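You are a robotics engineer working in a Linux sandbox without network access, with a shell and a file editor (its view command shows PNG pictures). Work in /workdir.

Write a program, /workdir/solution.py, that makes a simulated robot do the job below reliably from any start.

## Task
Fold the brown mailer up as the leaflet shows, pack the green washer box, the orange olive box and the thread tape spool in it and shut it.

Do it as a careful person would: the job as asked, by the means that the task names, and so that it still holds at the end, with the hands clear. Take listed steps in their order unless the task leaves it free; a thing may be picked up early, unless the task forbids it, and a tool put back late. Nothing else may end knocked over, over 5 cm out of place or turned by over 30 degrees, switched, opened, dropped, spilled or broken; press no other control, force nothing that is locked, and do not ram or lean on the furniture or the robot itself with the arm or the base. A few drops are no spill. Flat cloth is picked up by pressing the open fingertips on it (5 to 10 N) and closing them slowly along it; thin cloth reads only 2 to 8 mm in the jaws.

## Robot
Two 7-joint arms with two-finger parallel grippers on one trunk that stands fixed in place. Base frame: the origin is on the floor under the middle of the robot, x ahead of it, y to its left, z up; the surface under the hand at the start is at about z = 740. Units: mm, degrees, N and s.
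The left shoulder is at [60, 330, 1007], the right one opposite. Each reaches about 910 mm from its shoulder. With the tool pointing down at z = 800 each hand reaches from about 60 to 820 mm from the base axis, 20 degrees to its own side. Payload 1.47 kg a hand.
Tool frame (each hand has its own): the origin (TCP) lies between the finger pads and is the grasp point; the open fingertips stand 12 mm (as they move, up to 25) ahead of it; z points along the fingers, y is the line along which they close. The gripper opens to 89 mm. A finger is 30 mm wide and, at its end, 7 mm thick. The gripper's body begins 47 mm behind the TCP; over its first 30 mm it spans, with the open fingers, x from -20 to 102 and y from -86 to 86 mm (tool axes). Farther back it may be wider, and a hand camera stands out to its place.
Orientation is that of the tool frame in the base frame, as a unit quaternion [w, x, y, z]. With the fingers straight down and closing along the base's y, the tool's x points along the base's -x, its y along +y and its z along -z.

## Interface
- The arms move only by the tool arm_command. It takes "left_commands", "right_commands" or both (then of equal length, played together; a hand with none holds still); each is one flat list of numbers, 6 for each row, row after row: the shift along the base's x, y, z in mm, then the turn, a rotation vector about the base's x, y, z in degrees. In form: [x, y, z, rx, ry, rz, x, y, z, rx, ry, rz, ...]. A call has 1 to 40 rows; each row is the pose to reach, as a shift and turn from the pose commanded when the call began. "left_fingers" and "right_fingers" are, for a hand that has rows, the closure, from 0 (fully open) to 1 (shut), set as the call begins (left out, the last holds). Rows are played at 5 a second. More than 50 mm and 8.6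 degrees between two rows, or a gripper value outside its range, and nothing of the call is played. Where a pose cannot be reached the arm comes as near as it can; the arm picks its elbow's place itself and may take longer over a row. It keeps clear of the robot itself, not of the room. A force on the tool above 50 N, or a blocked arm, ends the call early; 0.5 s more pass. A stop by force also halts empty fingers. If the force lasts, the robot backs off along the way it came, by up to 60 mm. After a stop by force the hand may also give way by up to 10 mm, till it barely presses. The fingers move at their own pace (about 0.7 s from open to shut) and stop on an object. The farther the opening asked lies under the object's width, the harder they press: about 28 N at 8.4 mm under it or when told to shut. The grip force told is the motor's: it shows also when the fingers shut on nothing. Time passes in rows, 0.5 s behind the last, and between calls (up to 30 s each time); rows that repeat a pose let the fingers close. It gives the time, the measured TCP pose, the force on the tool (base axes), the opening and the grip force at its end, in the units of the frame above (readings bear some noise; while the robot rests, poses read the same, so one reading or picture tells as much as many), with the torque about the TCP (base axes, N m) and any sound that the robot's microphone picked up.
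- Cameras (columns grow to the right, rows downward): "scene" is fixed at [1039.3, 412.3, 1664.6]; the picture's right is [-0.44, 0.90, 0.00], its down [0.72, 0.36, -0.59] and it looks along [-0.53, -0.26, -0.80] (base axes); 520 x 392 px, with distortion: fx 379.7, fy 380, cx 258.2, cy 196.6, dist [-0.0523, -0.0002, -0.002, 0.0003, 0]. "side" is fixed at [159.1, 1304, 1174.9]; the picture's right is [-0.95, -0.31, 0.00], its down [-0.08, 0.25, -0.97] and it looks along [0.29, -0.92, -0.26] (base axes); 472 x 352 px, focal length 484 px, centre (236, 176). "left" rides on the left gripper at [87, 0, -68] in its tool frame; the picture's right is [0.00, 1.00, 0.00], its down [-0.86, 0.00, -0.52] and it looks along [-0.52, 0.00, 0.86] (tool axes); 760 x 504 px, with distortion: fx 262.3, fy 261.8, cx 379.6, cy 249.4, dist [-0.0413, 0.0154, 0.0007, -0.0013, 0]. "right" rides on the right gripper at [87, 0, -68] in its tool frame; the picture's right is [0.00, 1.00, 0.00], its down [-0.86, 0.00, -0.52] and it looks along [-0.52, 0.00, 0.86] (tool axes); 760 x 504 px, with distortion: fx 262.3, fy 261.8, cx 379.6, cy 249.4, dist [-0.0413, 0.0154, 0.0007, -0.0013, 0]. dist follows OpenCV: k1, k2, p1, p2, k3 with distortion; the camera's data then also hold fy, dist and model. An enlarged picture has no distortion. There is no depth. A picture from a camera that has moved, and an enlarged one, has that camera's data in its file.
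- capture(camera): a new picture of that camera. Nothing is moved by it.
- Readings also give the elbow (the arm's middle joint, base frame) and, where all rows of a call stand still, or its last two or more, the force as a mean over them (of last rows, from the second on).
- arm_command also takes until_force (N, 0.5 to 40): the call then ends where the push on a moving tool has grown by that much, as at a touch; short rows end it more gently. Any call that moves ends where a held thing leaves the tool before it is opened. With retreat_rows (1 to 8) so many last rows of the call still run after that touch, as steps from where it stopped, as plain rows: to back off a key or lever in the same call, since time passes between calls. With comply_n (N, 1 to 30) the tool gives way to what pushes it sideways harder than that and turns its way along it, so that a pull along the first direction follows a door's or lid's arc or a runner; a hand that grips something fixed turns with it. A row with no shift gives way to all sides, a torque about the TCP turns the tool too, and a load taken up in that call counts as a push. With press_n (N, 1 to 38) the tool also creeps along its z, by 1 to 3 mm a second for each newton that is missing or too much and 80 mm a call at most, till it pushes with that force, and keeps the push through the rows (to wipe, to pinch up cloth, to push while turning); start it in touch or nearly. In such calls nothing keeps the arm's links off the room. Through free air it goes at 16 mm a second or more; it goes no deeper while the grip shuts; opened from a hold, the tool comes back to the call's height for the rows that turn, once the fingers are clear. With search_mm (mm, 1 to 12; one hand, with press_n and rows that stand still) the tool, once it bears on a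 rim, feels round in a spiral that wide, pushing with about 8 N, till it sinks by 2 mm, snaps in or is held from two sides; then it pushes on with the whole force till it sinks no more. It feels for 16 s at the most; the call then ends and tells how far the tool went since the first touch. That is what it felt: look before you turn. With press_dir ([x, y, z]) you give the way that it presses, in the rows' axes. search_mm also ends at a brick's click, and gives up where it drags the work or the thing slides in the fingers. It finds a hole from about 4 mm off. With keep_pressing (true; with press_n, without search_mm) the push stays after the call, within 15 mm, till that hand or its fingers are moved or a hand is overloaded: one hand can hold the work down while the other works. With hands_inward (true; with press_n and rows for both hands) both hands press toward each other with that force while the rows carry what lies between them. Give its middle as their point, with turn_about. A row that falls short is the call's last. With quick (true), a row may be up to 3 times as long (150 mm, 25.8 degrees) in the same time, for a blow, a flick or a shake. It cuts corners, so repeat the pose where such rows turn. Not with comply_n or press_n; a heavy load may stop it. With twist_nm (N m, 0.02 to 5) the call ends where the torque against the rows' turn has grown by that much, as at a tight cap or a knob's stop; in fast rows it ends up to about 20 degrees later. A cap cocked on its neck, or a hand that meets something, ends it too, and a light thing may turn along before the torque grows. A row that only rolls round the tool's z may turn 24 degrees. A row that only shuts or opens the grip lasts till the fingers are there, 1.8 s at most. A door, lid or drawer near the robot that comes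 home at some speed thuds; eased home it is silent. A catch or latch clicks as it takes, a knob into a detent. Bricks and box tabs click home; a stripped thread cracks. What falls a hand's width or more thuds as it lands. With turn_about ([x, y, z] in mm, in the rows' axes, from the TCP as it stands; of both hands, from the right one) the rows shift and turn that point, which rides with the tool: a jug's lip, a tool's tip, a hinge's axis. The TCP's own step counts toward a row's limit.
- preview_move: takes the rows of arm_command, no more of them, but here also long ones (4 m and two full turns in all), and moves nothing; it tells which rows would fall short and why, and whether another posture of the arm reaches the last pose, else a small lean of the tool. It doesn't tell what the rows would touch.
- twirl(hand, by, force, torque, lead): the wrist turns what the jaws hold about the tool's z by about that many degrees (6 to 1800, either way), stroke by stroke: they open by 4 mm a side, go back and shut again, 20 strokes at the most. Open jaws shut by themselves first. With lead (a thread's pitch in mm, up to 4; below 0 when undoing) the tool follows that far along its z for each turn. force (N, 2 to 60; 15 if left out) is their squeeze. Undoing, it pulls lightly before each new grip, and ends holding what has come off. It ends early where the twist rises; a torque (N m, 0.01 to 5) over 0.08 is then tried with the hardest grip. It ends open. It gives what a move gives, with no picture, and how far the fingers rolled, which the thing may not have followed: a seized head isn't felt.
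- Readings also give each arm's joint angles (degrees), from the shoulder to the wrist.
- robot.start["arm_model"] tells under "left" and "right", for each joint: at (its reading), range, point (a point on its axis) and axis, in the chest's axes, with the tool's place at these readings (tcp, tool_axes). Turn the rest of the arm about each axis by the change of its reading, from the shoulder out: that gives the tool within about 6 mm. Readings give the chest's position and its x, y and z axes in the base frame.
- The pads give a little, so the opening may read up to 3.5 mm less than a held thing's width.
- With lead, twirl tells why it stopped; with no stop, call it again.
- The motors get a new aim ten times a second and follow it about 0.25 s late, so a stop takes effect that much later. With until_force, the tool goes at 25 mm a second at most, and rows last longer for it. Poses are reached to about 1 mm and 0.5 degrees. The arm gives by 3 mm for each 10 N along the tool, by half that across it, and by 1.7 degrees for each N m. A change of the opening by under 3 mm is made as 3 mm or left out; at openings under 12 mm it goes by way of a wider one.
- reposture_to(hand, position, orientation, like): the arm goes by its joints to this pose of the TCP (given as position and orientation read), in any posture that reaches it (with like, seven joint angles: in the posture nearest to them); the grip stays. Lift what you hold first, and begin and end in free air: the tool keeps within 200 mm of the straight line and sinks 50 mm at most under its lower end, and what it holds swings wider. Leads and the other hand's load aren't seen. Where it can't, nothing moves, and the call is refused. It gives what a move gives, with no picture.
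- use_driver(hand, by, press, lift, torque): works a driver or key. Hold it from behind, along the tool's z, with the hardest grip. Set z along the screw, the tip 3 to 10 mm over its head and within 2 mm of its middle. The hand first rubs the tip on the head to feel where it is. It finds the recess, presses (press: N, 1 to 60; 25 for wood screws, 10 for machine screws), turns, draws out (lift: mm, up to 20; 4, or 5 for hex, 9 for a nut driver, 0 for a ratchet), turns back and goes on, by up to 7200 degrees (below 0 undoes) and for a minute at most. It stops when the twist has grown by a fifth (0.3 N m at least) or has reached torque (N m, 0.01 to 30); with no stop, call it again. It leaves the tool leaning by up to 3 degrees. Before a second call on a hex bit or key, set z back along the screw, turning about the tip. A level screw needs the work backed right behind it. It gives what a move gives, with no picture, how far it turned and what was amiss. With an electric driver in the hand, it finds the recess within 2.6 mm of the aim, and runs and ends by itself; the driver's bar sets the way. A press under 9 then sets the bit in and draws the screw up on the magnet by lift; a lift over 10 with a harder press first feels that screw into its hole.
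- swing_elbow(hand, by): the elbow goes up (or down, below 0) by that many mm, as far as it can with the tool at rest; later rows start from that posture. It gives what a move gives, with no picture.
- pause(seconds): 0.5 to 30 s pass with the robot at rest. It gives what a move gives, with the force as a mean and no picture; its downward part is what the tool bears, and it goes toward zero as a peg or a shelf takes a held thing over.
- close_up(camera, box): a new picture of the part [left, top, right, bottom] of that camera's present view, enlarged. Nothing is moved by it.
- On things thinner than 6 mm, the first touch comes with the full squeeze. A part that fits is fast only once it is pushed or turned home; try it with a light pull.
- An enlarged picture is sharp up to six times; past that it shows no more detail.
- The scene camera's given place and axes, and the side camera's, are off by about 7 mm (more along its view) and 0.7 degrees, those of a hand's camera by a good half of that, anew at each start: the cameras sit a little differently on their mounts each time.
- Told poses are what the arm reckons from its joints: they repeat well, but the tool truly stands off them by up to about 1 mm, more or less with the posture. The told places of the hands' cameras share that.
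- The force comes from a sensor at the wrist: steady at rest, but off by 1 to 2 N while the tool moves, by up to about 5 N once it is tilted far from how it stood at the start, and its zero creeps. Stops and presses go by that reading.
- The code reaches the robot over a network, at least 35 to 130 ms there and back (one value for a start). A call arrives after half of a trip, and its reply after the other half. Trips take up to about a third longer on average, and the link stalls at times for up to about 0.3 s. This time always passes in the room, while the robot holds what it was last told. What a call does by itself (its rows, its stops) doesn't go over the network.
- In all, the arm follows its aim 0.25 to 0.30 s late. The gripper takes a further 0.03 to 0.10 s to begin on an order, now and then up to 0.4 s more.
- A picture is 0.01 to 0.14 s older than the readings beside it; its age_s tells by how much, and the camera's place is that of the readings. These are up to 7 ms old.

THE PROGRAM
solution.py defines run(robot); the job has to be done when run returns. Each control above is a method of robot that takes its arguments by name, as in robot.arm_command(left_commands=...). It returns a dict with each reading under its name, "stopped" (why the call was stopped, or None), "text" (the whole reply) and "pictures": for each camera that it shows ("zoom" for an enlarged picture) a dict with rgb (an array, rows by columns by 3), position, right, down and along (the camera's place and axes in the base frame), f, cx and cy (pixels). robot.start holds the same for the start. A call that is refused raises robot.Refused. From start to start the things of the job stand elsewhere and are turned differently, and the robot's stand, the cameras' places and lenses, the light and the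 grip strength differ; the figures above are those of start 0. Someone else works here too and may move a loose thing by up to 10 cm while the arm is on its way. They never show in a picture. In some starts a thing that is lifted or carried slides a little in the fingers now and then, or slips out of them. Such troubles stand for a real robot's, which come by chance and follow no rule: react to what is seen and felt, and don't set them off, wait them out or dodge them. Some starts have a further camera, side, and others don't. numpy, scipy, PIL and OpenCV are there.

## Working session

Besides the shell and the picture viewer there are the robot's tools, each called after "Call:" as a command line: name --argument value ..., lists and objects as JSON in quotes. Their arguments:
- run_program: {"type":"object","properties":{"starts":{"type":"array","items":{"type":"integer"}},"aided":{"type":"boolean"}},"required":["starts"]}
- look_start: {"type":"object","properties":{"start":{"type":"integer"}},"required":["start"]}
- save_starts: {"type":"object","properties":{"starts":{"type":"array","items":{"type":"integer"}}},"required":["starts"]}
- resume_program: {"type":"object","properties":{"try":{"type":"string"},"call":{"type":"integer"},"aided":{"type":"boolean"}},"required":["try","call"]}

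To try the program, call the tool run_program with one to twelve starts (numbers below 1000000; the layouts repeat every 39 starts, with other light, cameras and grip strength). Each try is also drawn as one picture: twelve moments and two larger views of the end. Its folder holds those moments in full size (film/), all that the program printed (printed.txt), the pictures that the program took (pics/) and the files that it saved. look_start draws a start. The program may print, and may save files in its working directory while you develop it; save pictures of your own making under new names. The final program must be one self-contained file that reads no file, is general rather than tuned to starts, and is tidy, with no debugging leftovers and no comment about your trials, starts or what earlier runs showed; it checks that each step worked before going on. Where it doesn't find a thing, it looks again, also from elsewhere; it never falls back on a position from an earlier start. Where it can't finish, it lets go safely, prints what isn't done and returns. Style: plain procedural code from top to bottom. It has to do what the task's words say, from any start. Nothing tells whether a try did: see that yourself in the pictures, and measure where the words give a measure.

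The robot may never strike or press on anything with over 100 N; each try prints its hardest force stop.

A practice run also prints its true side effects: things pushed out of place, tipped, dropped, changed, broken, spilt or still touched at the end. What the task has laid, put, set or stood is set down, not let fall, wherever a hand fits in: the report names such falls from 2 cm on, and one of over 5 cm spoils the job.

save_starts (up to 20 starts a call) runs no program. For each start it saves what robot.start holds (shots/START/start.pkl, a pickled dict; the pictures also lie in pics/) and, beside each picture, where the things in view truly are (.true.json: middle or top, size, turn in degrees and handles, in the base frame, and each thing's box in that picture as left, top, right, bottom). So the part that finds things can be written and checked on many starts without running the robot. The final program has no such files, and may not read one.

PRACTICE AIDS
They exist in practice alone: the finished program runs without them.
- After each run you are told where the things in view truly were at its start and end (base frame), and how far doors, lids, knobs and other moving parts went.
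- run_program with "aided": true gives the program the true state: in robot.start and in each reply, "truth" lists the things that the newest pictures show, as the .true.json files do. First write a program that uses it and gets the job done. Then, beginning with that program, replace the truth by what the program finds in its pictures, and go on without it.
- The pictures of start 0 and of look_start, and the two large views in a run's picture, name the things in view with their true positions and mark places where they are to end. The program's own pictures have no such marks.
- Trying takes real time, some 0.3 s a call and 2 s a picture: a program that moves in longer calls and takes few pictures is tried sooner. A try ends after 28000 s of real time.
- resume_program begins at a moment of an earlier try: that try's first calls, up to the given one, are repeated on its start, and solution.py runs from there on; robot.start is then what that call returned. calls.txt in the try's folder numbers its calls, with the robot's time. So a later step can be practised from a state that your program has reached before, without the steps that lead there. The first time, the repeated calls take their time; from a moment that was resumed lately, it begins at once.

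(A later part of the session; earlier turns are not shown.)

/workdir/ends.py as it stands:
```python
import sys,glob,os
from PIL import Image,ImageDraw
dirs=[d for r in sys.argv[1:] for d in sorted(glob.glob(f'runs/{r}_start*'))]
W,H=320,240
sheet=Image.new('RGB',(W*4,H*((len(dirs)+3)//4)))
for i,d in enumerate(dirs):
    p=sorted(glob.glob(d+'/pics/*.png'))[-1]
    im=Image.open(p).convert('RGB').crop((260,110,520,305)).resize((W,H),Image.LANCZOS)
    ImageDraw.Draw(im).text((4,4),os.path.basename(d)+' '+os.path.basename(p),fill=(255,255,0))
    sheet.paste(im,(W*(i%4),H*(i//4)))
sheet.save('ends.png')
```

View /workdir/ends.png

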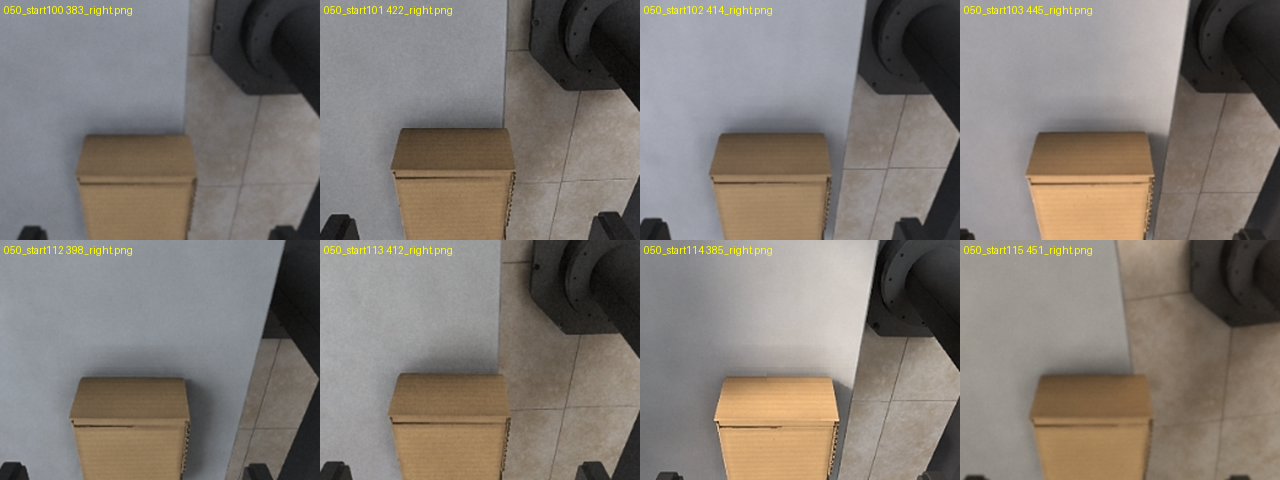

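Call:
run_program --starts '[116,117,118,119,120,121,122,123]'

```text
start 116: the program ran to its end; ended at 680 s after 347 calls; force stops 0; side effects: none; picture: runs/051_start116/film.png
truly, at the start (base frame, mm): brown mailer middle [545.0, 97.0, 741.0], turned -84.0 degrees; green washer box middle [799.0, 259.0, 748.0], turned 115.0 degrees; brown mailer inside top [549.0, 97.0, 743.0], turned -84.0 degrees; orange olive box middle [632.0, 382.0, 748.0], turned -143.0 degrees; thread tape spool middle [688.0, -271.0, 748.0], turned -86.0 degrees; brown mailer right front ear middle [467.0, -27.0, 741.0], turned to -0.0 degrees (shut 90.0, open 0.0); brown mailer right wall top middle [561.0, -68.0, 741.0], turned to 0.0 degrees (shut 90.0, open 0.0); brown mailer right inner wall middle [565.0, -105.0, 741.0], turned to 0.0 degrees (shut 90.0, open 0.0); brown mailer right outer wall middle [558.0, -31.0, 741.0], turned to -0.0 degrees (shut 90.0, open 0.0); brown mailer right back ear middle [646.0, -9.0, 741.0], turned to 0.0 degrees (shut 90.0, open 0.0); brown mailer front wall middle [455.0, 88.0, 741.0], turned to 0.0 degrees (shut 90.0, open 0.0); brown mailer left front ear middle [444.0, 203.0, 741.0], turned to -0.0 degrees (shut 90.0, open 0.0); brown mailer back wall middle [636.0, 106.0, 741.0], turned to -0.0 degrees (shut 90.0, open 0.0); brown mailer right lid wing middle [735.0, 8.0, 741.0], turned to 0.0 degrees (shut 90.0, open 0.0); brown mailer left wall top middle [529.0, 262.0, 741.0], turned to 0.0 degrees (shut 90.0, open 0.0); brown mailer left inner wall middle [525.0, 299.0, 741.0], turned to 0.0 degrees (shut 90.0, open 0.0)
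truly, at the end (base frame, mm): brown mailer middle [487.0, -44.0, 741.0], turned -99.0 degrees; green washer box middle [514.0, -60.0, 751.0], turned -98.0 degrees; brown mailer inside top [490.0, -44.0, 743.0], turned -99.0 degrees; orange olive box middle [480.0, 2.0, 751.0], turned 171.0 degrees; thread tape spool middle [467.0, -64.0, 751.0], turned -7.0 degrees; brown mailer left wall top middle [500.0, 46.0, 811.0], turned to 89.2 degrees (shut 90.0, open 0.0); brown mailer left outer wall middle [501.0, 49.0, 776.0], turned to 89.6 degrees (shut 90.0, open 0.0); brown mailer left lid wing middle [501.0, 37.0, 783.0], turned to 90.2 degrees (shut 90.0, open 0.0); brown mailer left inner wall middle [500.0, 42.0, 777.0], turned to 90.2 degrees (shut 90.0, open 0.0); brown mailer left front ear middle [469.0, 50.0, 775.0], turned to 89.5 degrees (shut 90.0, open 0.0); brown mailer left back ear middle [531.0, 41.0, 774.0], turned to 89.5 degrees (shut 90.0, open 0.0); brown mailer right wall top middle [473.0, -133.0, 811.0], turned to 89.2 degrees (shut 90.0, open 0.0); brown mailer right lid wing middle [476.0, -124.0, 783.0], turned to 90.9 degrees (shut 90.0, open 0.0); brown mailer right outer wall middle [472.0, -136.0, 776.0], turned to 89.6 degrees (shut 90.0, open 0.0); brown mailer right front ear middle [441.0, -128.0, 775.0], turned to 89.5 degrees (shut 90.0, open 0.0); brown mailer right inner wall middle [473.0, -129.0, 777.0], turned to 90.2 degrees (shut 90.0, open 0.0)
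truly, parts that move: brown mailer right front ear turns from 90 (shut) to 0 (open) degrees: -0 at the start, -1.5 to 154 on the way, 89.5 at the end; brown mailer right wall top turns from 90 (shut) to 0 (open) degrees: 0 at the start, 0 to 99.5 on the way, 89.2 at the end; brown mailer right inner wall turns from 90 (shut) to 0 (open) degrees: 0 at the start, 0 to 107 on the way, 90.2 at the end; brown mailer right outer wall turns from 90 (shut) to 0 (open) degrees: -0 at the start, -0.4 to 90.4 on the way, 89.6 at the end; brown mailer right back ear turns from 90 (shut) to 0 (open) degrees: 0 at the start, -1.2 to 146 on the way, 89.5 at the end; brown mailer front wall turns from 90 (shut) to 0 (open) degrees: 0 at the start, -0.8 to 136.2 on the way, 89.3 at the end; brown mailer left front ear turns from 90 (shut) to 0 (open) degrees: -0 at the start, -1.5 to 153.6 on the way, 89.5 at the end; brown mailer back wall turns from 90 (shut) to 0 (open) degrees: -0 at the start, -0 to 116.3 on the way, 90.7 at the end
The mailer is folded, packed and shut.

start 117: the program ran to its end; ended at 678 s after 348 calls; force stops 0; side effects: none; picture: runs/051_start117/film.png
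truly, at the start (base frame, mm): brown mailer middle [509.0, 78.0, 741.0], turned -107.0 degrees; green washer box middle [501.0, 472.0, 748.0], turned 45.0 degrees; brown mailer inside top [513.0, 76.0, 743.0], turned -107.0 degrees; orange olive box middle [632.0, 449.0, 748.0], turned 24.0 degrees; thread tape spool middle [474.0, -310.0, 748.0], turned 113.0 degrees; brown mailer left inner wall middle [569.0, 272.0, 741.0], turned to 0.0 degrees (shut 90.0, open 0.0); brown mailer left wall top middle [558.0, 236.0, 741.0], turned to 0.0 degrees (shut 90.0, open 0.0); brown mailer left front ear middle [457.0, 214.0, 741.0], turned to -0.0 degrees (shut 90.0, open 0.0); brown mailer left outer wall middle [547.0, 200.0, 741.0], turned to -0.0 degrees (shut 90.0, open 0.0); brown mailer right front ear middle [390.0, -6.0, 741.0], turned to -0.0 degrees (shut 90.0, open 0.0); brown mailer right outer wall middle [471.0, -45.0, 741.0], turned to -0.0 degrees (shut 90.0, open 0.0); brown mailer right wall top middle [460.0, -81.0, 741.0], turned to 0.0 degrees (shut 90.0, open 0.0); brown mailer right inner wall middle [449.0, -117.0, 741.0], turned to 0.0 degrees (shut 90.0, open 0.0); brown mailer left back ear middle [629.0, 161.0, 741.0], turned to 0.0 degrees (shut 90.0, open 0.0); brown mailer front wall middle [422.0, 104.0, 741.0], turned to 0.0 degrees (shut 90.0, open 0.0); brown mailer right back ear middle [561.0, -59.0, 741.0], turned to 0.0 degrees (shut 90.0, open 0.0)
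truly, at the end (base frame, mm): brown mailer middle [439.0, -13.0, 741.0], turned -93.0 degrees; green washer box middle [471.0, -26.0, 751.0], turned -93.0 degrees; brown mailer inside top [443.0, -14.0, 743.0], turned -93.0 degrees; orange olive box middle [426.0, 33.0, 751.0], turned 177.0 degrees; thread tape spool middle [422.0, -35.0, 751.0], turned -159.0 degrees; brown mailer left wall top middle [443.0, 77.0, 811.0], turned to 88.6 degrees (shut 90.0, open 0.0); brown mailer left outer wall middle [443.0, 80.0, 776.0], turned to 89.6 degrees (shut 90.0, open 0.0); brown mailer left lid wing middle [443.0, 68.0, 783.0], turned to 90.1 degrees (shut 90.0, open 0.0); brown mailer left front ear middle [411.0, 78.0, 775.0], turned to 89.5 degrees (shut 90.0, open 0.0); brown mailer left inner wall middle [442.0, 73.0, 777.0], turned to 90.8 degrees (shut 90.0, open 0.0); brown mailer right wall top middle [435.0, -104.0, 811.0], turned to 89.1 degrees (shut 90.0, open 0.0); brown mailer left back ear middle [473.0, 75.0, 774.0], turned to 89.5 degrees (shut 90.0, open 0.0); brown mailer right lid wing middle [436.0, -95.0, 783.0], turned to 90.6 degrees (shut 90.0, open 0.0); brown mailer right outer wall middle [434.0, -107.0, 776.0], turned to 89.6 degrees (shut 90.0, open 0.0); brown mailer right front ear middle [403.0, -102.0, 775.0], turned to 89.5 degrees (shut 90.0, open 0.0); brown mailer right inner wall middle [435.0, -100.0, 777.0], turned to 90.3 degrees (shut 90.0, open 0.0)
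truly, parts that move: brown mailer left inner wall turns from 90 (shut) to 0 (open) degrees: 0 at the start, 0 to 109.9 on the way, 90.8 at the end; brown mailer left wall top turns from 90 (shut) to 0 (open) degrees: 0 at the start, 0 to 98.9 on the way, 88.6 at the end; brown mailer left front ear turns from 90 (shut) to 0 (open) degrees: -0 at the start, -1.5 to 156.8 on the way, 89.5 at the end; brown mailer left outer wall turns from 90 (shut) to 0 (open) degrees: -0 at the start, -0 to 90.4 on the way, 89.6 at the end; brown mailer right front ear turns from 90 (shut) to 0 (open) degrees: -0 at the start, -1.5 to 158.7 on the way, 89.5 at the end; brown mailer right outer wall turns from 90 (shut) to 0 (open) degrees: -0 at the start, -0.2 to 90.4 on the way, 89.6 at the end; brown mailer right wall top turns from 90 (shut) to 0 (open) degrees: 0 at the start, 0 to 99.4 on the way, 89.1 at the end; brown mailer right inner wall turns from 90 (shut) to 0 (open) degrees: 0 at the start, 0 to 109.7 on the way, 90.3 at the end
The mailer is folded, packed and shut.

start 118: the program ran to its end; ended at 868 s after 426 calls; force stops 0; side effects: none; picture: runs/051_start118/film.png
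truly, at the start (base frame, mm): brown mailer middle [626.0, -73.0, 741.0], turned 91.0 degrees; green washer box middle [619.0, 235.0, 748.0], turned -5.0 degrees; brown mailer inside top [622.0, -73.0, 743.0], turned 91.0 degrees; orange olive box middle [496.0, 157.0, 748.0], turned 46.0 degrees; thread tape spool middle [568.0, -460.0, 748.0], turned 63.0 degrees; brown mailer right lid wing middle [443.0, 30.0, 741.0], turned to 0.0 degrees (shut 90.0, open 0.0); brown mailer right back ear middle [533.0, 40.0, 741.0], turned to 0.0 degrees (shut 90.0, open 0.0); brown mailer right wall top middle [622.0, 93.0, 741.0], turned to 0.0 degrees (shut 90.0, open 0.0); brown mailer right inner wall middle [621.0, 130.0, 741.0], turned to 0.0 degrees (shut 90.0, open 0.0); brown mailer right outer wall middle [623.0, 55.0, 741.0], turned to -0.0 degrees (shut 90.0, open 0.0); brown mailer lid middle [446.0, -78.0, 741.0], turned to -0.0 degrees (shut 90.0, open 0.0); brown mailer left lid wing middle [448.0, -185.0, 741.0], turned to 0.0 degrees (shut 90.0, open 0.0); brown mailer back wall middle [535.0, -75.0, 741.0], turned to -0.0 degrees (shut 90.0, open 0.0); brown mailer tuck flap middle [360.0, -80.0, 741.0], turned to -0.0 degrees (shut 90.0, open 0.0); brown mailer left back ear middle [539.0, -190.0, 741.0], turned to 0.0 degrees (shut 90.0, open 0.0); brown mailer right front ear middle [713.0, 44.0, 741.0], turned to -0.0 degrees (shut 90.0, open 0.0)
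truly, at the end (base frame, mm): brown mailer middle [483.0, -45.0, 741.0], turned -98.0 degrees; green washer box middle [511.0, -60.0, 751.0], turned -96.0 degrees; brown mailer inside top [487.0, -45.0, 743.0], turned -98.0 degrees; orange olive box middle [475.0, 2.0, 751.0], turned -6.0 degrees; thread tape spool middle [465.0, -64.0, 751.0], turned 164.0 degrees; brown mailer left wall top middle [495.0, 45.0, 811.0], turned to 88.5 degrees (shut 90.0, open 0.0); brown mailer left outer wall middle [496.0, 48.0, 776.0], turned to 89.6 degrees (shut 90.0, open 0.0); brown mailer left lid wing middle [496.0, 37.0, 783.0], turned to 89.6 degrees (shut 90.0, open 0.0); brown mailer left inner wall middle [495.0, 41.0, 777.0], turned to 90.9 degrees (shut 90.0, open 0.0); brown mailer left front ear middle [464.0, 49.0, 775.0], turned to 89.5 degrees (shut 90.0, open 0.0); brown mailer right wall top middle [471.0, -134.0, 811.0], turned to 88.7 degrees (shut 90.0, open 0.0); brown mailer left back ear middle [526.0, 41.0, 774.0], turned to 89.5 degrees (shut 90.0, open 0.0); brown mailer right outer wall middle [471.0, -137.0, 776.0], turned to 89.6 degrees (shut 90.0, open 0.0); brown mailer right lid wing middle [474.0, -125.0, 783.0], turned to 91.6 degrees (shut 90.0, open 0.0); brown mailer right front ear middle [440.0, -130.0, 775.0], turned to 89.5 degrees (shut 90.0, open 0.0); brown mailer right inner wall middle [472.0, -130.0, 777.0], turned to 90.7 degrees (shut 90.0, open 0.0)
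truly, parts that move: brown mailer right lid wing turns from 90 (shut) to 0 (open) degrees: 0 at the start, -0.4 to 168.6 on the way, 91.6 at the end; brown mailer right back ear turns from 90 (shut) to 0 (open) degrees: 0 at the start, -1.2 to 145.4 on the way, 89.5 at the end; brown mailer right wall top turns from 90 (shut) to 0 (open) degrees: 0 at the start, 0 to 99.3 on the way, 88.7 at the end; brown mailer right inner wall turns from 90 (shut) to 0 (open) degrees: 0 at the start, 0 to 109.5 on the way, 90.7 at the end; brown mailer right outer wall turns from 90 (shut) to 0 (open) degrees: -0 at the start, -0.6 to 90.4 on the way, 89.6 at the end; brown mailer lid turns from 90 (shut) to 0 (open) degrees: -0 at the start, -16.2 to 91.2 on the way, 91.2 at the end; brown mailer left lid wing turns from 90 (shut) to 0 (open) degrees: 0 at the start, 0 to 167 on the way, 89.6 at the end; brown mailer back wall turns from 90 (shut) to 0 (open) degrees: -0 at the start, -0 to 116.3 on the way, 91 at the end
The mailer is folded, packed and shut.

start 119: the program ran to its end; ended at 710 s after 373 calls; force stops 0; side effects: none; picture: runs/051_start119/film.png
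truly, at the start (base frame, mm): brown mailer middle [604.0, 66.0, 741.0], turned -24.0 degrees; green washer box middle [547.0, 474.0, 748.0], turned -161.0 degrees; brown mailer inside top [606.0, 70.0, 743.0], turned -24.0 degrees; orange olive box middle [464.0, 318.0, 748.0], turned -79.0 degrees; thread tape spool middle [490.0, -211.0, 748.0], turned -110.0 degrees; brown mailer left front ear middle [462.0, 32.0, 741.0], turned to -0.0 degrees (shut 90.0, open 0.0); brown mailer front wall middle [567.0, -17.0, 741.0], turned to 0.0 degrees (shut 90.0, open 0.0); brown mailer left outer wall middle [487.0, 119.0, 741.0], turned to -0.0 degrees (shut 90.0, open 0.0); brown mailer right front ear middle [672.0, -63.0, 741.0], turned to -0.0 degrees (shut 90.0, open 0.0); brown mailer left wall top middle [453.0, 134.0, 741.0], turned to 0.0 degrees (shut 90.0, open 0.0); brown mailer left inner wall middle [419.0, 149.0, 741.0], turned to 0.0 degrees (shut 90.0, open 0.0); brown mailer left back ear middle [536.0, 195.0, 741.0], turned to 0.0 degrees (shut 90.0, open 0.0); brown mailer left lid wing middle [580.0, 274.0, 741.0], turned to 0.0 degrees (shut 90.0, open 0.0); brown mailer right outer wall middle [721.0, 13.0, 741.0], turned to -0.0 degrees (shut 90.0, open 0.0); brown mailer back wall middle [641.0, 149.0, 741.0], turned to -0.0 degrees (shut 90.0, open 0.0); brown mailer right wall top middle [755.0, -2.0, 741.0], turned to 0.0 degrees (shut 90.0, open 0.0)
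truly, at the end (base frame, mm): brown mailer middle [436.0, -14.0, 741.0], turned -92.0 degrees; green washer box middle [468.0, -24.0, 751.0], turned 84.0 degrees; brown mailer inside top [440.0, -14.0, 743.0], turned -92.0 degrees; orange olive box middle [425.0, 32.0, 751.0], turned 176.0 degrees; thread tape spool middle [419.0, -34.0, 751.0], turned -24.0 degrees; brown mailer left wall top middle [440.0, 76.0, 811.0], turned to 88.6 degrees (shut 90.0, open 0.0); brown mailer left outer wall middle [440.0, 80.0, 776.0], turned to 89.6 degrees (shut 90.0, open 0.0); brown mailer left lid wing middle [441.0, 68.0, 783.0], turned to 89.4 degrees (shut 90.0, open 0.0); brown mailer left front ear middle [408.0, 78.0, 775.0], turned to 89.5 degrees (shut 90.0, open 0.0); brown mailer right wall top middle [432.0, -104.0, 811.0], turned to 89.0 degrees (shut 90.0, open 0.0); brown mailer left inner wall middle [440.0, 73.0, 777.0], turned to 90.8 degrees (shut 90.0, open 0.0); brown mailer left back ear middle [471.0, 75.0, 774.0], turned to 89.5 degrees (shut 90.0, open 0.0); brown mailer right lid wing middle [434.0, -95.0, 783.0], turned to 91.0 degrees (shut 90.0, open 0.0); brown mailer right outer wall middle [432.0, -107.0, 776.0], turned to 89.6 degrees (shut 90.0, open 0.0); brown mailer right inner wall middle [432.0, -100.0, 777.0], turned to 90.4 degrees (shut 90.0, open 0.0); brown mailer right front ear middle [400.0, -102.0, 775.0], turned to 89.5 degrees (shut 90.0, open 0.0)
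truly, parts that move: brown mailer left front ear turns from 90 (shut) to 0 (open) degrees: -0 at the start, -1.7 to 155.1 on the way, 89.5 at the end; brown mailer front wall turns from 90 (shut) to 0 (open) degrees: 0 at the start, 0 to 136.5 on the way, 89.3 at the end; brown mailer left outer wall turns from 90 (shut) to 0 (open) degrees: -0 at the start, -0 to 90.4 on the way, 89.6 at the end; brown mailer right front ear turns from 90 (shut) to 0 (open) degrees: -0 at the start, -1.7 to 154.6 on the way, 89.5 at the end; brown mailer left wall top turns from 90 (shut) to 0 (open) degrees: 0 at the start, 0 to 99.3 on the way, 88.6 at the end; brown mailer left inner wall turns from 90 (shut) to 0 (open) degrees: 0 at the start, 0 to 109.7 on the way, 90.8 at the end; brown mailer left back ear turns from 90 (shut) to 0 (open) degrees: 0 at the start, -4.7 to 144.4 on the way, 89.5 at the end; brown mailer left lid wing turns from 90 (shut) to 0 (open) degrees: 0 at the start, 0 to 165.3 on the way, 89.4 at the end
The mailer is folded, packed and shut.

start 120: the program ran to its end; ended at 754 s after 388 calls; force stops 0; side effects: none; picture: runs/051_start120/film.png
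truly, at the start (base frame, mm): brown mailer middle [549.0, -19.0, 741.0], turned -109.0 degrees; green washer box middle [493.0, 258.0, 748.0], turned -72.0 degrees; brown mailer inside top [552.0, -20.0, 743.0], turned -109.0 degrees; orange olive box middle [748.0, 134.0, 748.0], turned 124.0 degrees; thread tape spool middle [534.0, -356.0, 748.0], turned -61.0 degrees; brown mailer right inner wall middle [481.0, -210.0, 741.0], turned to 0.0 degrees (shut 90.0, open 0.0); brown mailer right wall top middle [493.0, -175.0, 741.0], turned to 0.0 degrees (shut 90.0, open 0.0); brown mailer right outer wall middle [506.0, -139.0, 741.0], turned to -0.0 degrees (shut 90.0, open 0.0); brown mailer right back ear middle [595.0, -157.0, 741.0], turned to 0.0 degrees (shut 90.0, open 0.0); brown mailer right front ear middle [426.0, -97.0, 741.0], turned to -0.0 degrees (shut 90.0, open 0.0); brown mailer left front ear middle [502.0, 120.0, 741.0], turned to -0.0 degrees (shut 90.0, open 0.0); brown mailer right lid wing middle [683.0, -180.0, 741.0], turned to 0.0 degrees (shut 90.0, open 0.0); brown mailer back wall middle [635.0, -49.0, 741.0], turned to -0.0 degrees (shut 90.0, open 0.0); brown mailer front wall middle [463.0, 12.0, 741.0], turned to 0.0 degrees (shut 90.0, open 0.0); brown mailer left outer wall middle [591.0, 102.0, 741.0], turned to -0.0 degrees (shut 90.0, open 0.0); brown mailer left wall top middle [604.0, 138.0, 741.0], turned to 0.0 degrees (shut 90.0, open 0.0)
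truly, at the end (base frame, mm): brown mailer middle [436.0, -13.0, 741.0], turned -93.0 degrees; green washer box middle [467.0, -27.0, 751.0], turned 87.0 degrees; brown mailer inside top [440.0, -13.0, 743.0], turned -93.0 degrees; orange olive box middle [423.0, 31.0, 751.0], turned -2.0 degrees; thread tape spool middle [418.0, -35.0, 751.0], turned 88.0 degrees; brown mailer left wall top middle [440.0, 77.0, 811.0], turned to 89.9 degrees (shut 90.0, open 0.0); brown mailer left outer wall middle [440.0, 80.0, 776.0], turned to 89.6 degrees (shut 90.0, open 0.0); brown mailer left lid wing middle [440.0, 69.0, 784.0], turned to 90.1 degrees (shut 90.0, open 0.0); brown mailer left front ear middle [408.0, 78.0, 775.0], turned to 89.5 degrees (shut 90.0, open 0.0); brown mailer left inner wall middle [440.0, 73.0, 777.0], turned to 89.5 degrees (shut 90.0, open 0.0); brown mailer right wall top middle [432.0, -103.0, 811.0], turned to 90.0 degrees (shut 90.0, open 0.0); brown mailer left back ear middle [470.0, 76.0, 774.0], turned to 89.5 degrees (shut 90.0, open 0.0); brown mailer right lid wing middle [433.0, -94.0, 784.0], turned to 92.1 degrees (shut 90.0, open 0.0); brown mailer right outer wall middle [431.0, -107.0, 776.0], turned to 89.6 degrees (shut 90.0, open 0.0); brown mailer right front ear middle [400.0, -102.0, 775.0], turned to 89.5 degrees (shut 90.0, open 0.0); brown mailer right inner wall middle [432.0, -99.0, 777.0], turned to 89.4 degrees (shut 90.0, open 0.0)
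truly, parts that move: brown mailer right inner wall turns from 90 (shut) to 0 (open) degrees: 0 at the start, 0 to 107.7 on the way, 89.4 at the end; brown mailer right wall top turns from 90 (shut) to 0 (open) degrees: 0 at the start, 0 to 99.2 on the way, 90 at the end; brown mailer right outer wall turns from 90 (shut) to 0 (open) degrees: -0 at the start, -0.1 to 90.4 on the way, 89.6 at the end; brown mailer right back ear turns from 90 (shut) to 0 (open) degrees: 0 at the start, -1.1 to 144.9 on the way, 89.5 at the end; brown mailer right front ear turns from 90 (shut) to 0 (open) degrees: -0 at the start, -1.9 to 156.8 on the way, 89.5 at the end; brown mailer left front ear turns from 90 (shut) to 0 (open) degrees: -0 at the start, -1.8 to 154.1 on the way, 89.5 at the end; brown mailer right lid wing turns from 90 (shut) to 0 (open) degrees: 0 at the start, -0.1 to 166.4 on the way, 92.1 at the end; brown mailer back wall turns from 90 (shut) to 0 (open) degrees: -0 at the start, -0 to 116.4 on the way, 90.9 at the end
The mailer is folded, packed and shut.

start 121: the program ran to its end; ended at 681 s after 351 calls; force stops 0; side effects: none; picture: runs/051_start121/film.png
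truly, at the start (base frame, mm): brown mailer middle [531.0, 43.0, 741.0], turned -119.0 degrees; green washer box middle [458.0, 383.0, 748.0], turned 31.0 degrees; brown mailer inside top [535.0, 41.0, 743.0], turned -119.0 degrees; orange olive box middle [779.0, 275.0, 748.0], turned -159.0 degrees; thread tape spool middle [621.0, -317.0, 748.0], turned 121.0 degrees; brown mailer right inner wall middle [433.0, -134.0, 741.0], turned to 0.0 degrees (shut 90.0, open 0.0); brown mailer right wall top middle [451.0, -102.0, 741.0], turned to 0.0 degrees (shut 90.0, open 0.0); brown mailer right outer wall middle [469.0, -69.0, 741.0], turned to -0.0 degrees (shut 90.0, open 0.0); brown mailer right back ear middle [554.0, -101.0, 741.0], turned to 0.0 degrees (shut 90.0, open 0.0); brown mailer right front ear middle [397.0, -14.0, 741.0], turned to -0.0 degrees (shut 90.0, open 0.0); brown mailer right lid wing middle [637.0, -138.0, 741.0], turned to 0.0 degrees (shut 90.0, open 0.0); brown mailer back wall middle [611.0, -1.0, 741.0], turned to -0.0 degrees (shut 90.0, open 0.0); brown mailer front wall middle [452.0, 87.0, 741.0], turned to 0.0 degrees (shut 90.0, open 0.0); brown mailer left front ear middle [509.0, 187.0, 741.0], turned to -0.0 degrees (shut 90.0, open 0.0); brown mailer lid middle [689.0, -44.0, 741.0], turned to -0.0 degrees (shut 90.0, open 0.0); brown mailer left outer wall middle [594.0, 155.0, 741.0], turned to -0.0 degrees (shut 90.0, open 0.0)
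truly, at the end (base frame, mm): brown mailer middle [438.0, -14.0, 741.0], turned -93.0 degrees; green washer box middle [469.0, -27.0, 751.0], turned -90.0 degrees; brown mailer inside top [441.0, -14.0, 743.0], turned -93.0 degrees; orange olive box middle [427.0, 32.0, 751.0], turned -2.0 degrees; thread tape spool middle [423.0, -36.0, 751.0], turned -153.0 degrees; brown mailer left wall top middle [442.0, 76.0, 811.0], turned to 89.7 degrees (shut 90.0, open 0.0); brown mailer left outer wall middle [442.0, 80.0, 776.0], turned to 89.6 degrees (shut 90.0, open 0.0); brown mailer left lid wing middle [442.0, 68.0, 784.0], turned to 90.2 degrees (shut 90.0, open 0.0); brown mailer left front ear middle [410.0, 78.0, 775.0], turned to 89.5 degrees (shut 90.0, open 0.0); brown mailer left inner wall middle [442.0, 73.0, 777.0], turned to 89.7 degrees (shut 90.0, open 0.0); brown mailer right wall top middle [433.0, -104.0, 811.0], turned to 89.1 degrees (shut 90.0, open 0.0); brown mailer left back ear middle [473.0, 75.0, 774.0], turned to 89.5 degrees (shut 90.0, open 0.0); brown mailer right lid wing middle [435.0, -95.0, 784.0], turned to 90.6 degrees (shut 90.0, open 0.0); brown mailer right outer wall middle [433.0, -107.0, 776.0], turned to 89.6 degrees (shut 90.0, open 0.0); brown mailer right front ear middle [402.0, -102.0, 775.0], turned to 89.5 degrees (shut 90.0, open 0.0); brown mailer right inner wall middle [433.0, -100.0, 777.0], turned to 90.3 degrees (shut 90.0, open 0.0)
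truly, parts that move: brown mailer right inner wall turns from 90 (shut) to 0 (open) degrees: 0 at the start, 0 to 108.6 on the way, 90.3 at the end; brown mailer right wall top turns from 90 (shut) to 0 (open) degrees: 0 at the start, 0 to 99.4 on the way, 89.1 at the end; brown mailer right outer wall turns from 90 (shut) to 0 (open) degrees: -0 at the start, -0 to 90.4 on the way, 89.6 at the end; brown mailer right back ear turns from 90 (shut) to 0 (open) degrees: 0 at the start, -1.3 to 147.2 on the way, 89.5 at the end; brown mailer right front ear turns from 90 (shut) to 0 (open) degrees: -0 at the start, -1.5 to 159.2 on the way, 89.5 at the end; brown mailer right lid wing turns from 90 (shut) to 0 (open) degrees: 0 at the start, -0.5 to 165.8 on the way, 90.6 at the end; brown mailer back wall turns from 90 (shut) to 0 (open) degrees: -0 at the start, -0 to 116.9 on the way, 90.9 at the end; brown mailer front wall turns from 90 (shut) to 0 (open) degrees: 0 at the start, -0.9 to 136.3 on the way, 89.4 at the end
The mailer is folded, packed and shut.

start 122: the program ran to its end; ended at 689 s after 359 calls; force stops 0; side effects: none; picture: runs/051_start122/film.png
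truly, at the start (base frame, mm): brown mailer middle [505.0, -24.0, 741.0], turned -111.0 degrees; green washer box middle [708.0, 227.0, 748.0], turned -29.0 degrees; brown mailer inside top [509.0, -26.0, 743.0], turned -111.0 degrees; orange olive box middle [455.0, 194.0, 748.0], turned 77.0 degrees; thread tape spool middle [734.0, -260.0, 748.0], turned -155.0 degrees; brown mailer right outer wall middle [460.0, -144.0, 741.0], turned to -0.0 degrees (shut 90.0, open 0.0); brown mailer right wall top middle [446.0, -179.0, 741.0], turned to 0.0 degrees (shut 90.0, open 0.0); brown mailer right front ear middle [380.0, -100.0, 741.0], turned to -0.0 degrees (shut 90.0, open 0.0); brown mailer right inner wall middle [433.0, -214.0, 741.0], turned to 0.0 degrees (shut 90.0, open 0.0); brown mailer right back ear middle [548.0, -164.0, 741.0], turned to 0.0 degrees (shut 90.0, open 0.0); brown mailer front wall middle [421.0, 8.0, 741.0], turned to 0.0 degrees (shut 90.0, open 0.0); brown mailer back wall middle [591.0, -57.0, 741.0], turned to -0.0 degrees (shut 90.0, open 0.0); brown mailer right lid wing middle [635.0, -190.0, 741.0], turned to 0.0 degrees (shut 90.0, open 0.0); brown mailer lid middle [674.0, -89.0, 741.0], turned to -0.0 degrees (shut 90.0, open 0.0); brown mailer left front ear middle [463.0, 115.0, 741.0], turned to -0.0 degrees (shut 90.0, open 0.0); brown mailer left outer wall middle [551.0, 95.0, 741.0], turned to -0.0 degrees (shut 90.0, open 0.0)
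truly, at the end (base frame, mm): brown mailer middle [438.0, -13.0, 741.0], turned -92.0 degrees; green washer box middle [469.0, -25.0, 751.0], turned -93.0 degrees; brown mailer inside top [441.0, -14.0, 743.0], turned -92.0 degrees; orange olive box middle [426.0, 32.0, 751.0], turned -2.0 degrees; thread tape spool middle [421.0, -35.0, 751.0], turned -82.0 degrees; brown mailer left wall top middle [441.0, 77.0, 811.0], turned to 89.3 degrees (shut 90.0, open 0.0); brown mailer left outer wall middle [441.0, 80.0, 776.0], turned to 89.6 degrees (shut 90.0, open 0.0); brown mailer left lid wing middle [442.0, 68.0, 784.0], turned to 91.0 degrees (shut 90.0, open 0.0); brown mailer left front ear middle [409.0, 78.0, 775.0], turned to 89.5 degrees (shut 90.0, open 0.0); brown mailer right wall top middle [434.0, -104.0, 811.0], turned to 88.6 degrees (shut 90.0, open 0.0); brown mailer left inner wall middle [441.0, 73.0, 777.0], turned to 90.1 degrees (shut 90.0, open 0.0); brown mailer left back ear middle [472.0, 75.0, 774.0], turned to 89.5 degrees (shut 90.0, open 0.0); brown mailer right lid wing middle [435.0, -95.0, 784.0], turned to 91.5 degrees (shut 90.0, open 0.0); brown mailer right outer wall middle [434.0, -107.0, 776.0], turned to 89.6 degrees (shut 90.0, open 0.0); brown mailer right front ear middle [402.0, -102.0, 775.0], turned to 89.5 degrees (shut 90.0, open 0.0); brown mailer right inner wall middle [434.0, -100.0, 777.0], turned to 90.8 degrees (shut 90.0, open 0.0)
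truly, parts that move: brown mailer right outer wall turns from 90 (shut) to 0 (open) degrees: -0 at the start, -0 to 90.4 on the way, 89.6 at the end; brown mailer right wall top turns from 90 (shut) to 0 (open) degrees: 0 at the start, 0 to 99.4 on the way, 88.6 at the end; brown mailer right front ear turns from 90 (shut) to 0 (open) degrees: -0 at the start, -1.5 to 156.9 on the way, 89.5 at the end; brown mailer right inner wall turns from 90 (shut) to 0 (open) degrees: 0 at the start, 0 to 110.8 on the way, 90.8 at the end; brown mailer right back ear turns from 90 (shut) to 0 (open) degrees: 0 at the start, -1 to 144.4 on the way, 89.5 at the end; brown mailer front wall turns from 90 (shut) to 0 (open) degrees: 0 at the start, -0.3 to 136.3 on the way, 89.2 at the end; brown mailer back wall turns from 90 (shut) to 0 (open) degrees: -0 at the start, -0 to 116.5 on the way, 91.1 at the end; brown mailer right lid wing turns from 90 (shut) to 0 (open) degrees: 0 at the start, -0.1 to 168.2 on the way, 91.5 at the end
The mailer is folded, packed and shut.

start 123: the program ran to its end; ended at 668 s after 335 calls; force stops 0; side effects: none; picture: runs/051_start123/film.png
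truly, at the start (base frame, mm): brown mailer middle [520.0, -64.0, 741.0], turned -102.0 degrees; green washer box middle [707.0, 197.0, 748.0], turned 38.0 degrees; brown mailer inside top [524.0, -65.0, 743.0], turned -102.0 degrees; orange olive box middle [633.0, 304.0, 748.0], turned -132.0 degrees; thread tape spool middle [544.0, -348.0, 748.0], turned 42.0 degrees; brown mailer left front ear middle [456.0, 67.0, 741.0], turned to -0.0 degrees (shut 90.0, open 0.0); brown mailer left wall top middle [554.0, 98.0, 741.0], turned to 0.0 degrees (shut 90.0, open 0.0); brown mailer left inner wall middle [562.0, 134.0, 741.0], turned to 0.0 degrees (shut 90.0, open 0.0); brown mailer left outer wall middle [546.0, 61.0, 741.0], turned to -0.0 degrees (shut 90.0, open 0.0); brown mailer front wall middle [431.0, -46.0, 741.0], turned to 0.0 degrees (shut 90.0, open 0.0); brown mailer left back ear middle [631.0, 30.0, 741.0], turned to 0.0 degrees (shut 90.0, open 0.0); brown mailer right front ear middle [408.0, -158.0, 741.0], turned to -0.0 degrees (shut 90.0, open 0.0); brown mailer right wall top middle [485.0, -227.0, 741.0], turned to 0.0 degrees (shut 90.0, open 0.0); brown mailer right inner wall middle [478.0, -263.0, 741.0], turned to 0.0 degrees (shut 90.0, open 0.0); brown mailer right outer wall middle [493.0, -190.0, 741.0], turned to -0.0 degrees (shut 90.0, open 0.0); brown mailer back wall middle [609.0, -83.0, 741.0], turned to -0.0 degrees (shut 90.0, open 0.0)
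truly, at the end (base frame, mm): brown mailer middle [435.0, -14.0, 741.0], turned -93.0 degrees; green washer box middle [466.0, -27.0, 751.0], turned -91.0 degrees; brown mailer inside top [439.0, -15.0, 743.0], turned -93.0 degrees; orange olive box middle [424.0, 31.0, 751.0], turned 177.0 degrees; thread tape spool middle [420.0, -36.0, 751.0], turned 131.0 degrees; brown mailer left wall top middle [440.0, 76.0, 811.0], turned to 88.4 degrees (shut 90.0, open 0.0); brown mailer left outer wall middle [440.0, 79.0, 776.0], turned to 89.6 degrees (shut 90.0, open 0.0); brown mailer left lid wing middle [441.0, 68.0, 783.0], turned to 90.0 degrees (shut 90.0, open 0.0); brown mailer left front ear middle [408.0, 77.0, 775.0], turned to 89.5 degrees (shut 90.0, open 0.0); brown mailer left inner wall middle [440.0, 72.0, 777.0], turned to 91.0 degrees (shut 90.0, open 0.0); brown mailer right wall top middle [431.0, -104.0, 811.0], turned to 89.3 degrees (shut 90.0, open 0.0); brown mailer left back ear middle [470.0, 74.0, 774.0], turned to 89.5 degrees (shut 90.0, open 0.0); brown mailer right lid wing middle [433.0, -96.0, 783.0], turned to 90.6 degrees (shut 90.0, open 0.0); brown mailer right outer wall middle [431.0, -108.0, 776.0], turned to 89.6 degrees (shut 90.0, open 0.0); brown mailer right front ear middle [399.0, -103.0, 775.0], turned to 89.5 degrees (shut 90.0, open 0.0); brown mailer right inner wall middle [431.0, -101.0, 777.0], turned to 90.1 degrees (shut 90.0, open 0.0)
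truly, parts that move: brown mailer left front ear turns from 90 (shut) to 0 (open) degrees: -0 at the start, -1.9 to 155.9 on the way, 89.5 at the end; brown mailer left wall top turns from 90 (shut) to 0 (open) degrees: 0 at the start, 0 to 99.4 on the way, 88.4 at the end; brown mailer left inner wall turns from 90 (shut) to 0 (open) degrees: 0 at the start, 0 to 109.9 on the way, 91 at the end; brown mailer left outer wall turns from 90 (shut) to 0 (open) degrees: -0 at the start, -0 to 90.4 on the way, 89.6 at the end; brown mailer front wall turns from 90 (shut) to 0 (open) degrees: 0 at the start, -0.1 to 136.6 on the way, 89.2 at the end; brown mailer left back ear turns from 90 (shut) to 0 (open) degrees: 0 at the start, -4.6 to 144.4 on the way, 89.5 at the end; brown mailer right front ear turns from 90 (shut) to 0 (open) degrees: -0 at the start, -1.9 to 158.8 on the way, 89.5 at the end; brown mailer right wall top turns from 90 (shut) to 0 (open) degrees: 0 at the start, 0 to 99.5 on the way, 89.3 at the end
The mailer is folded, packed and shut.
```

```bash
cd /workdir && python3 ends.py 051; for d in runs/05[01]_start*; do echo $d $(grep -c . $d/calls.txt) $(grep -ci 'left the tool\|refused' $d/calls.txt); done; head -3 runs/051_start118/calls.txt; cat runs/051_start118/printed.txt | tail -3
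```

```text
runs/050_start100 335 0
runs/050_start101 372 0
runs/050_start102 365 0
runs/050_start103 394 0
runs/050_start112 348 0
runs/050_start113 364 0
runs/050_start114 337 0
runs/050_start115 400 0
runs/051_start116 347 0
runs/051_start117 348 0
runs/051_start118 426 0
runs/051_start119 373 0
runs/051_start120 388 0
runs/051_start121 351 0
runs/051_start122 359 0
runs/051_start123 335 0
1 4.5 s reposture_to
2 6.2 s arm_command
3 6.3 s capture
The mailer is folded, packed and shut.
```

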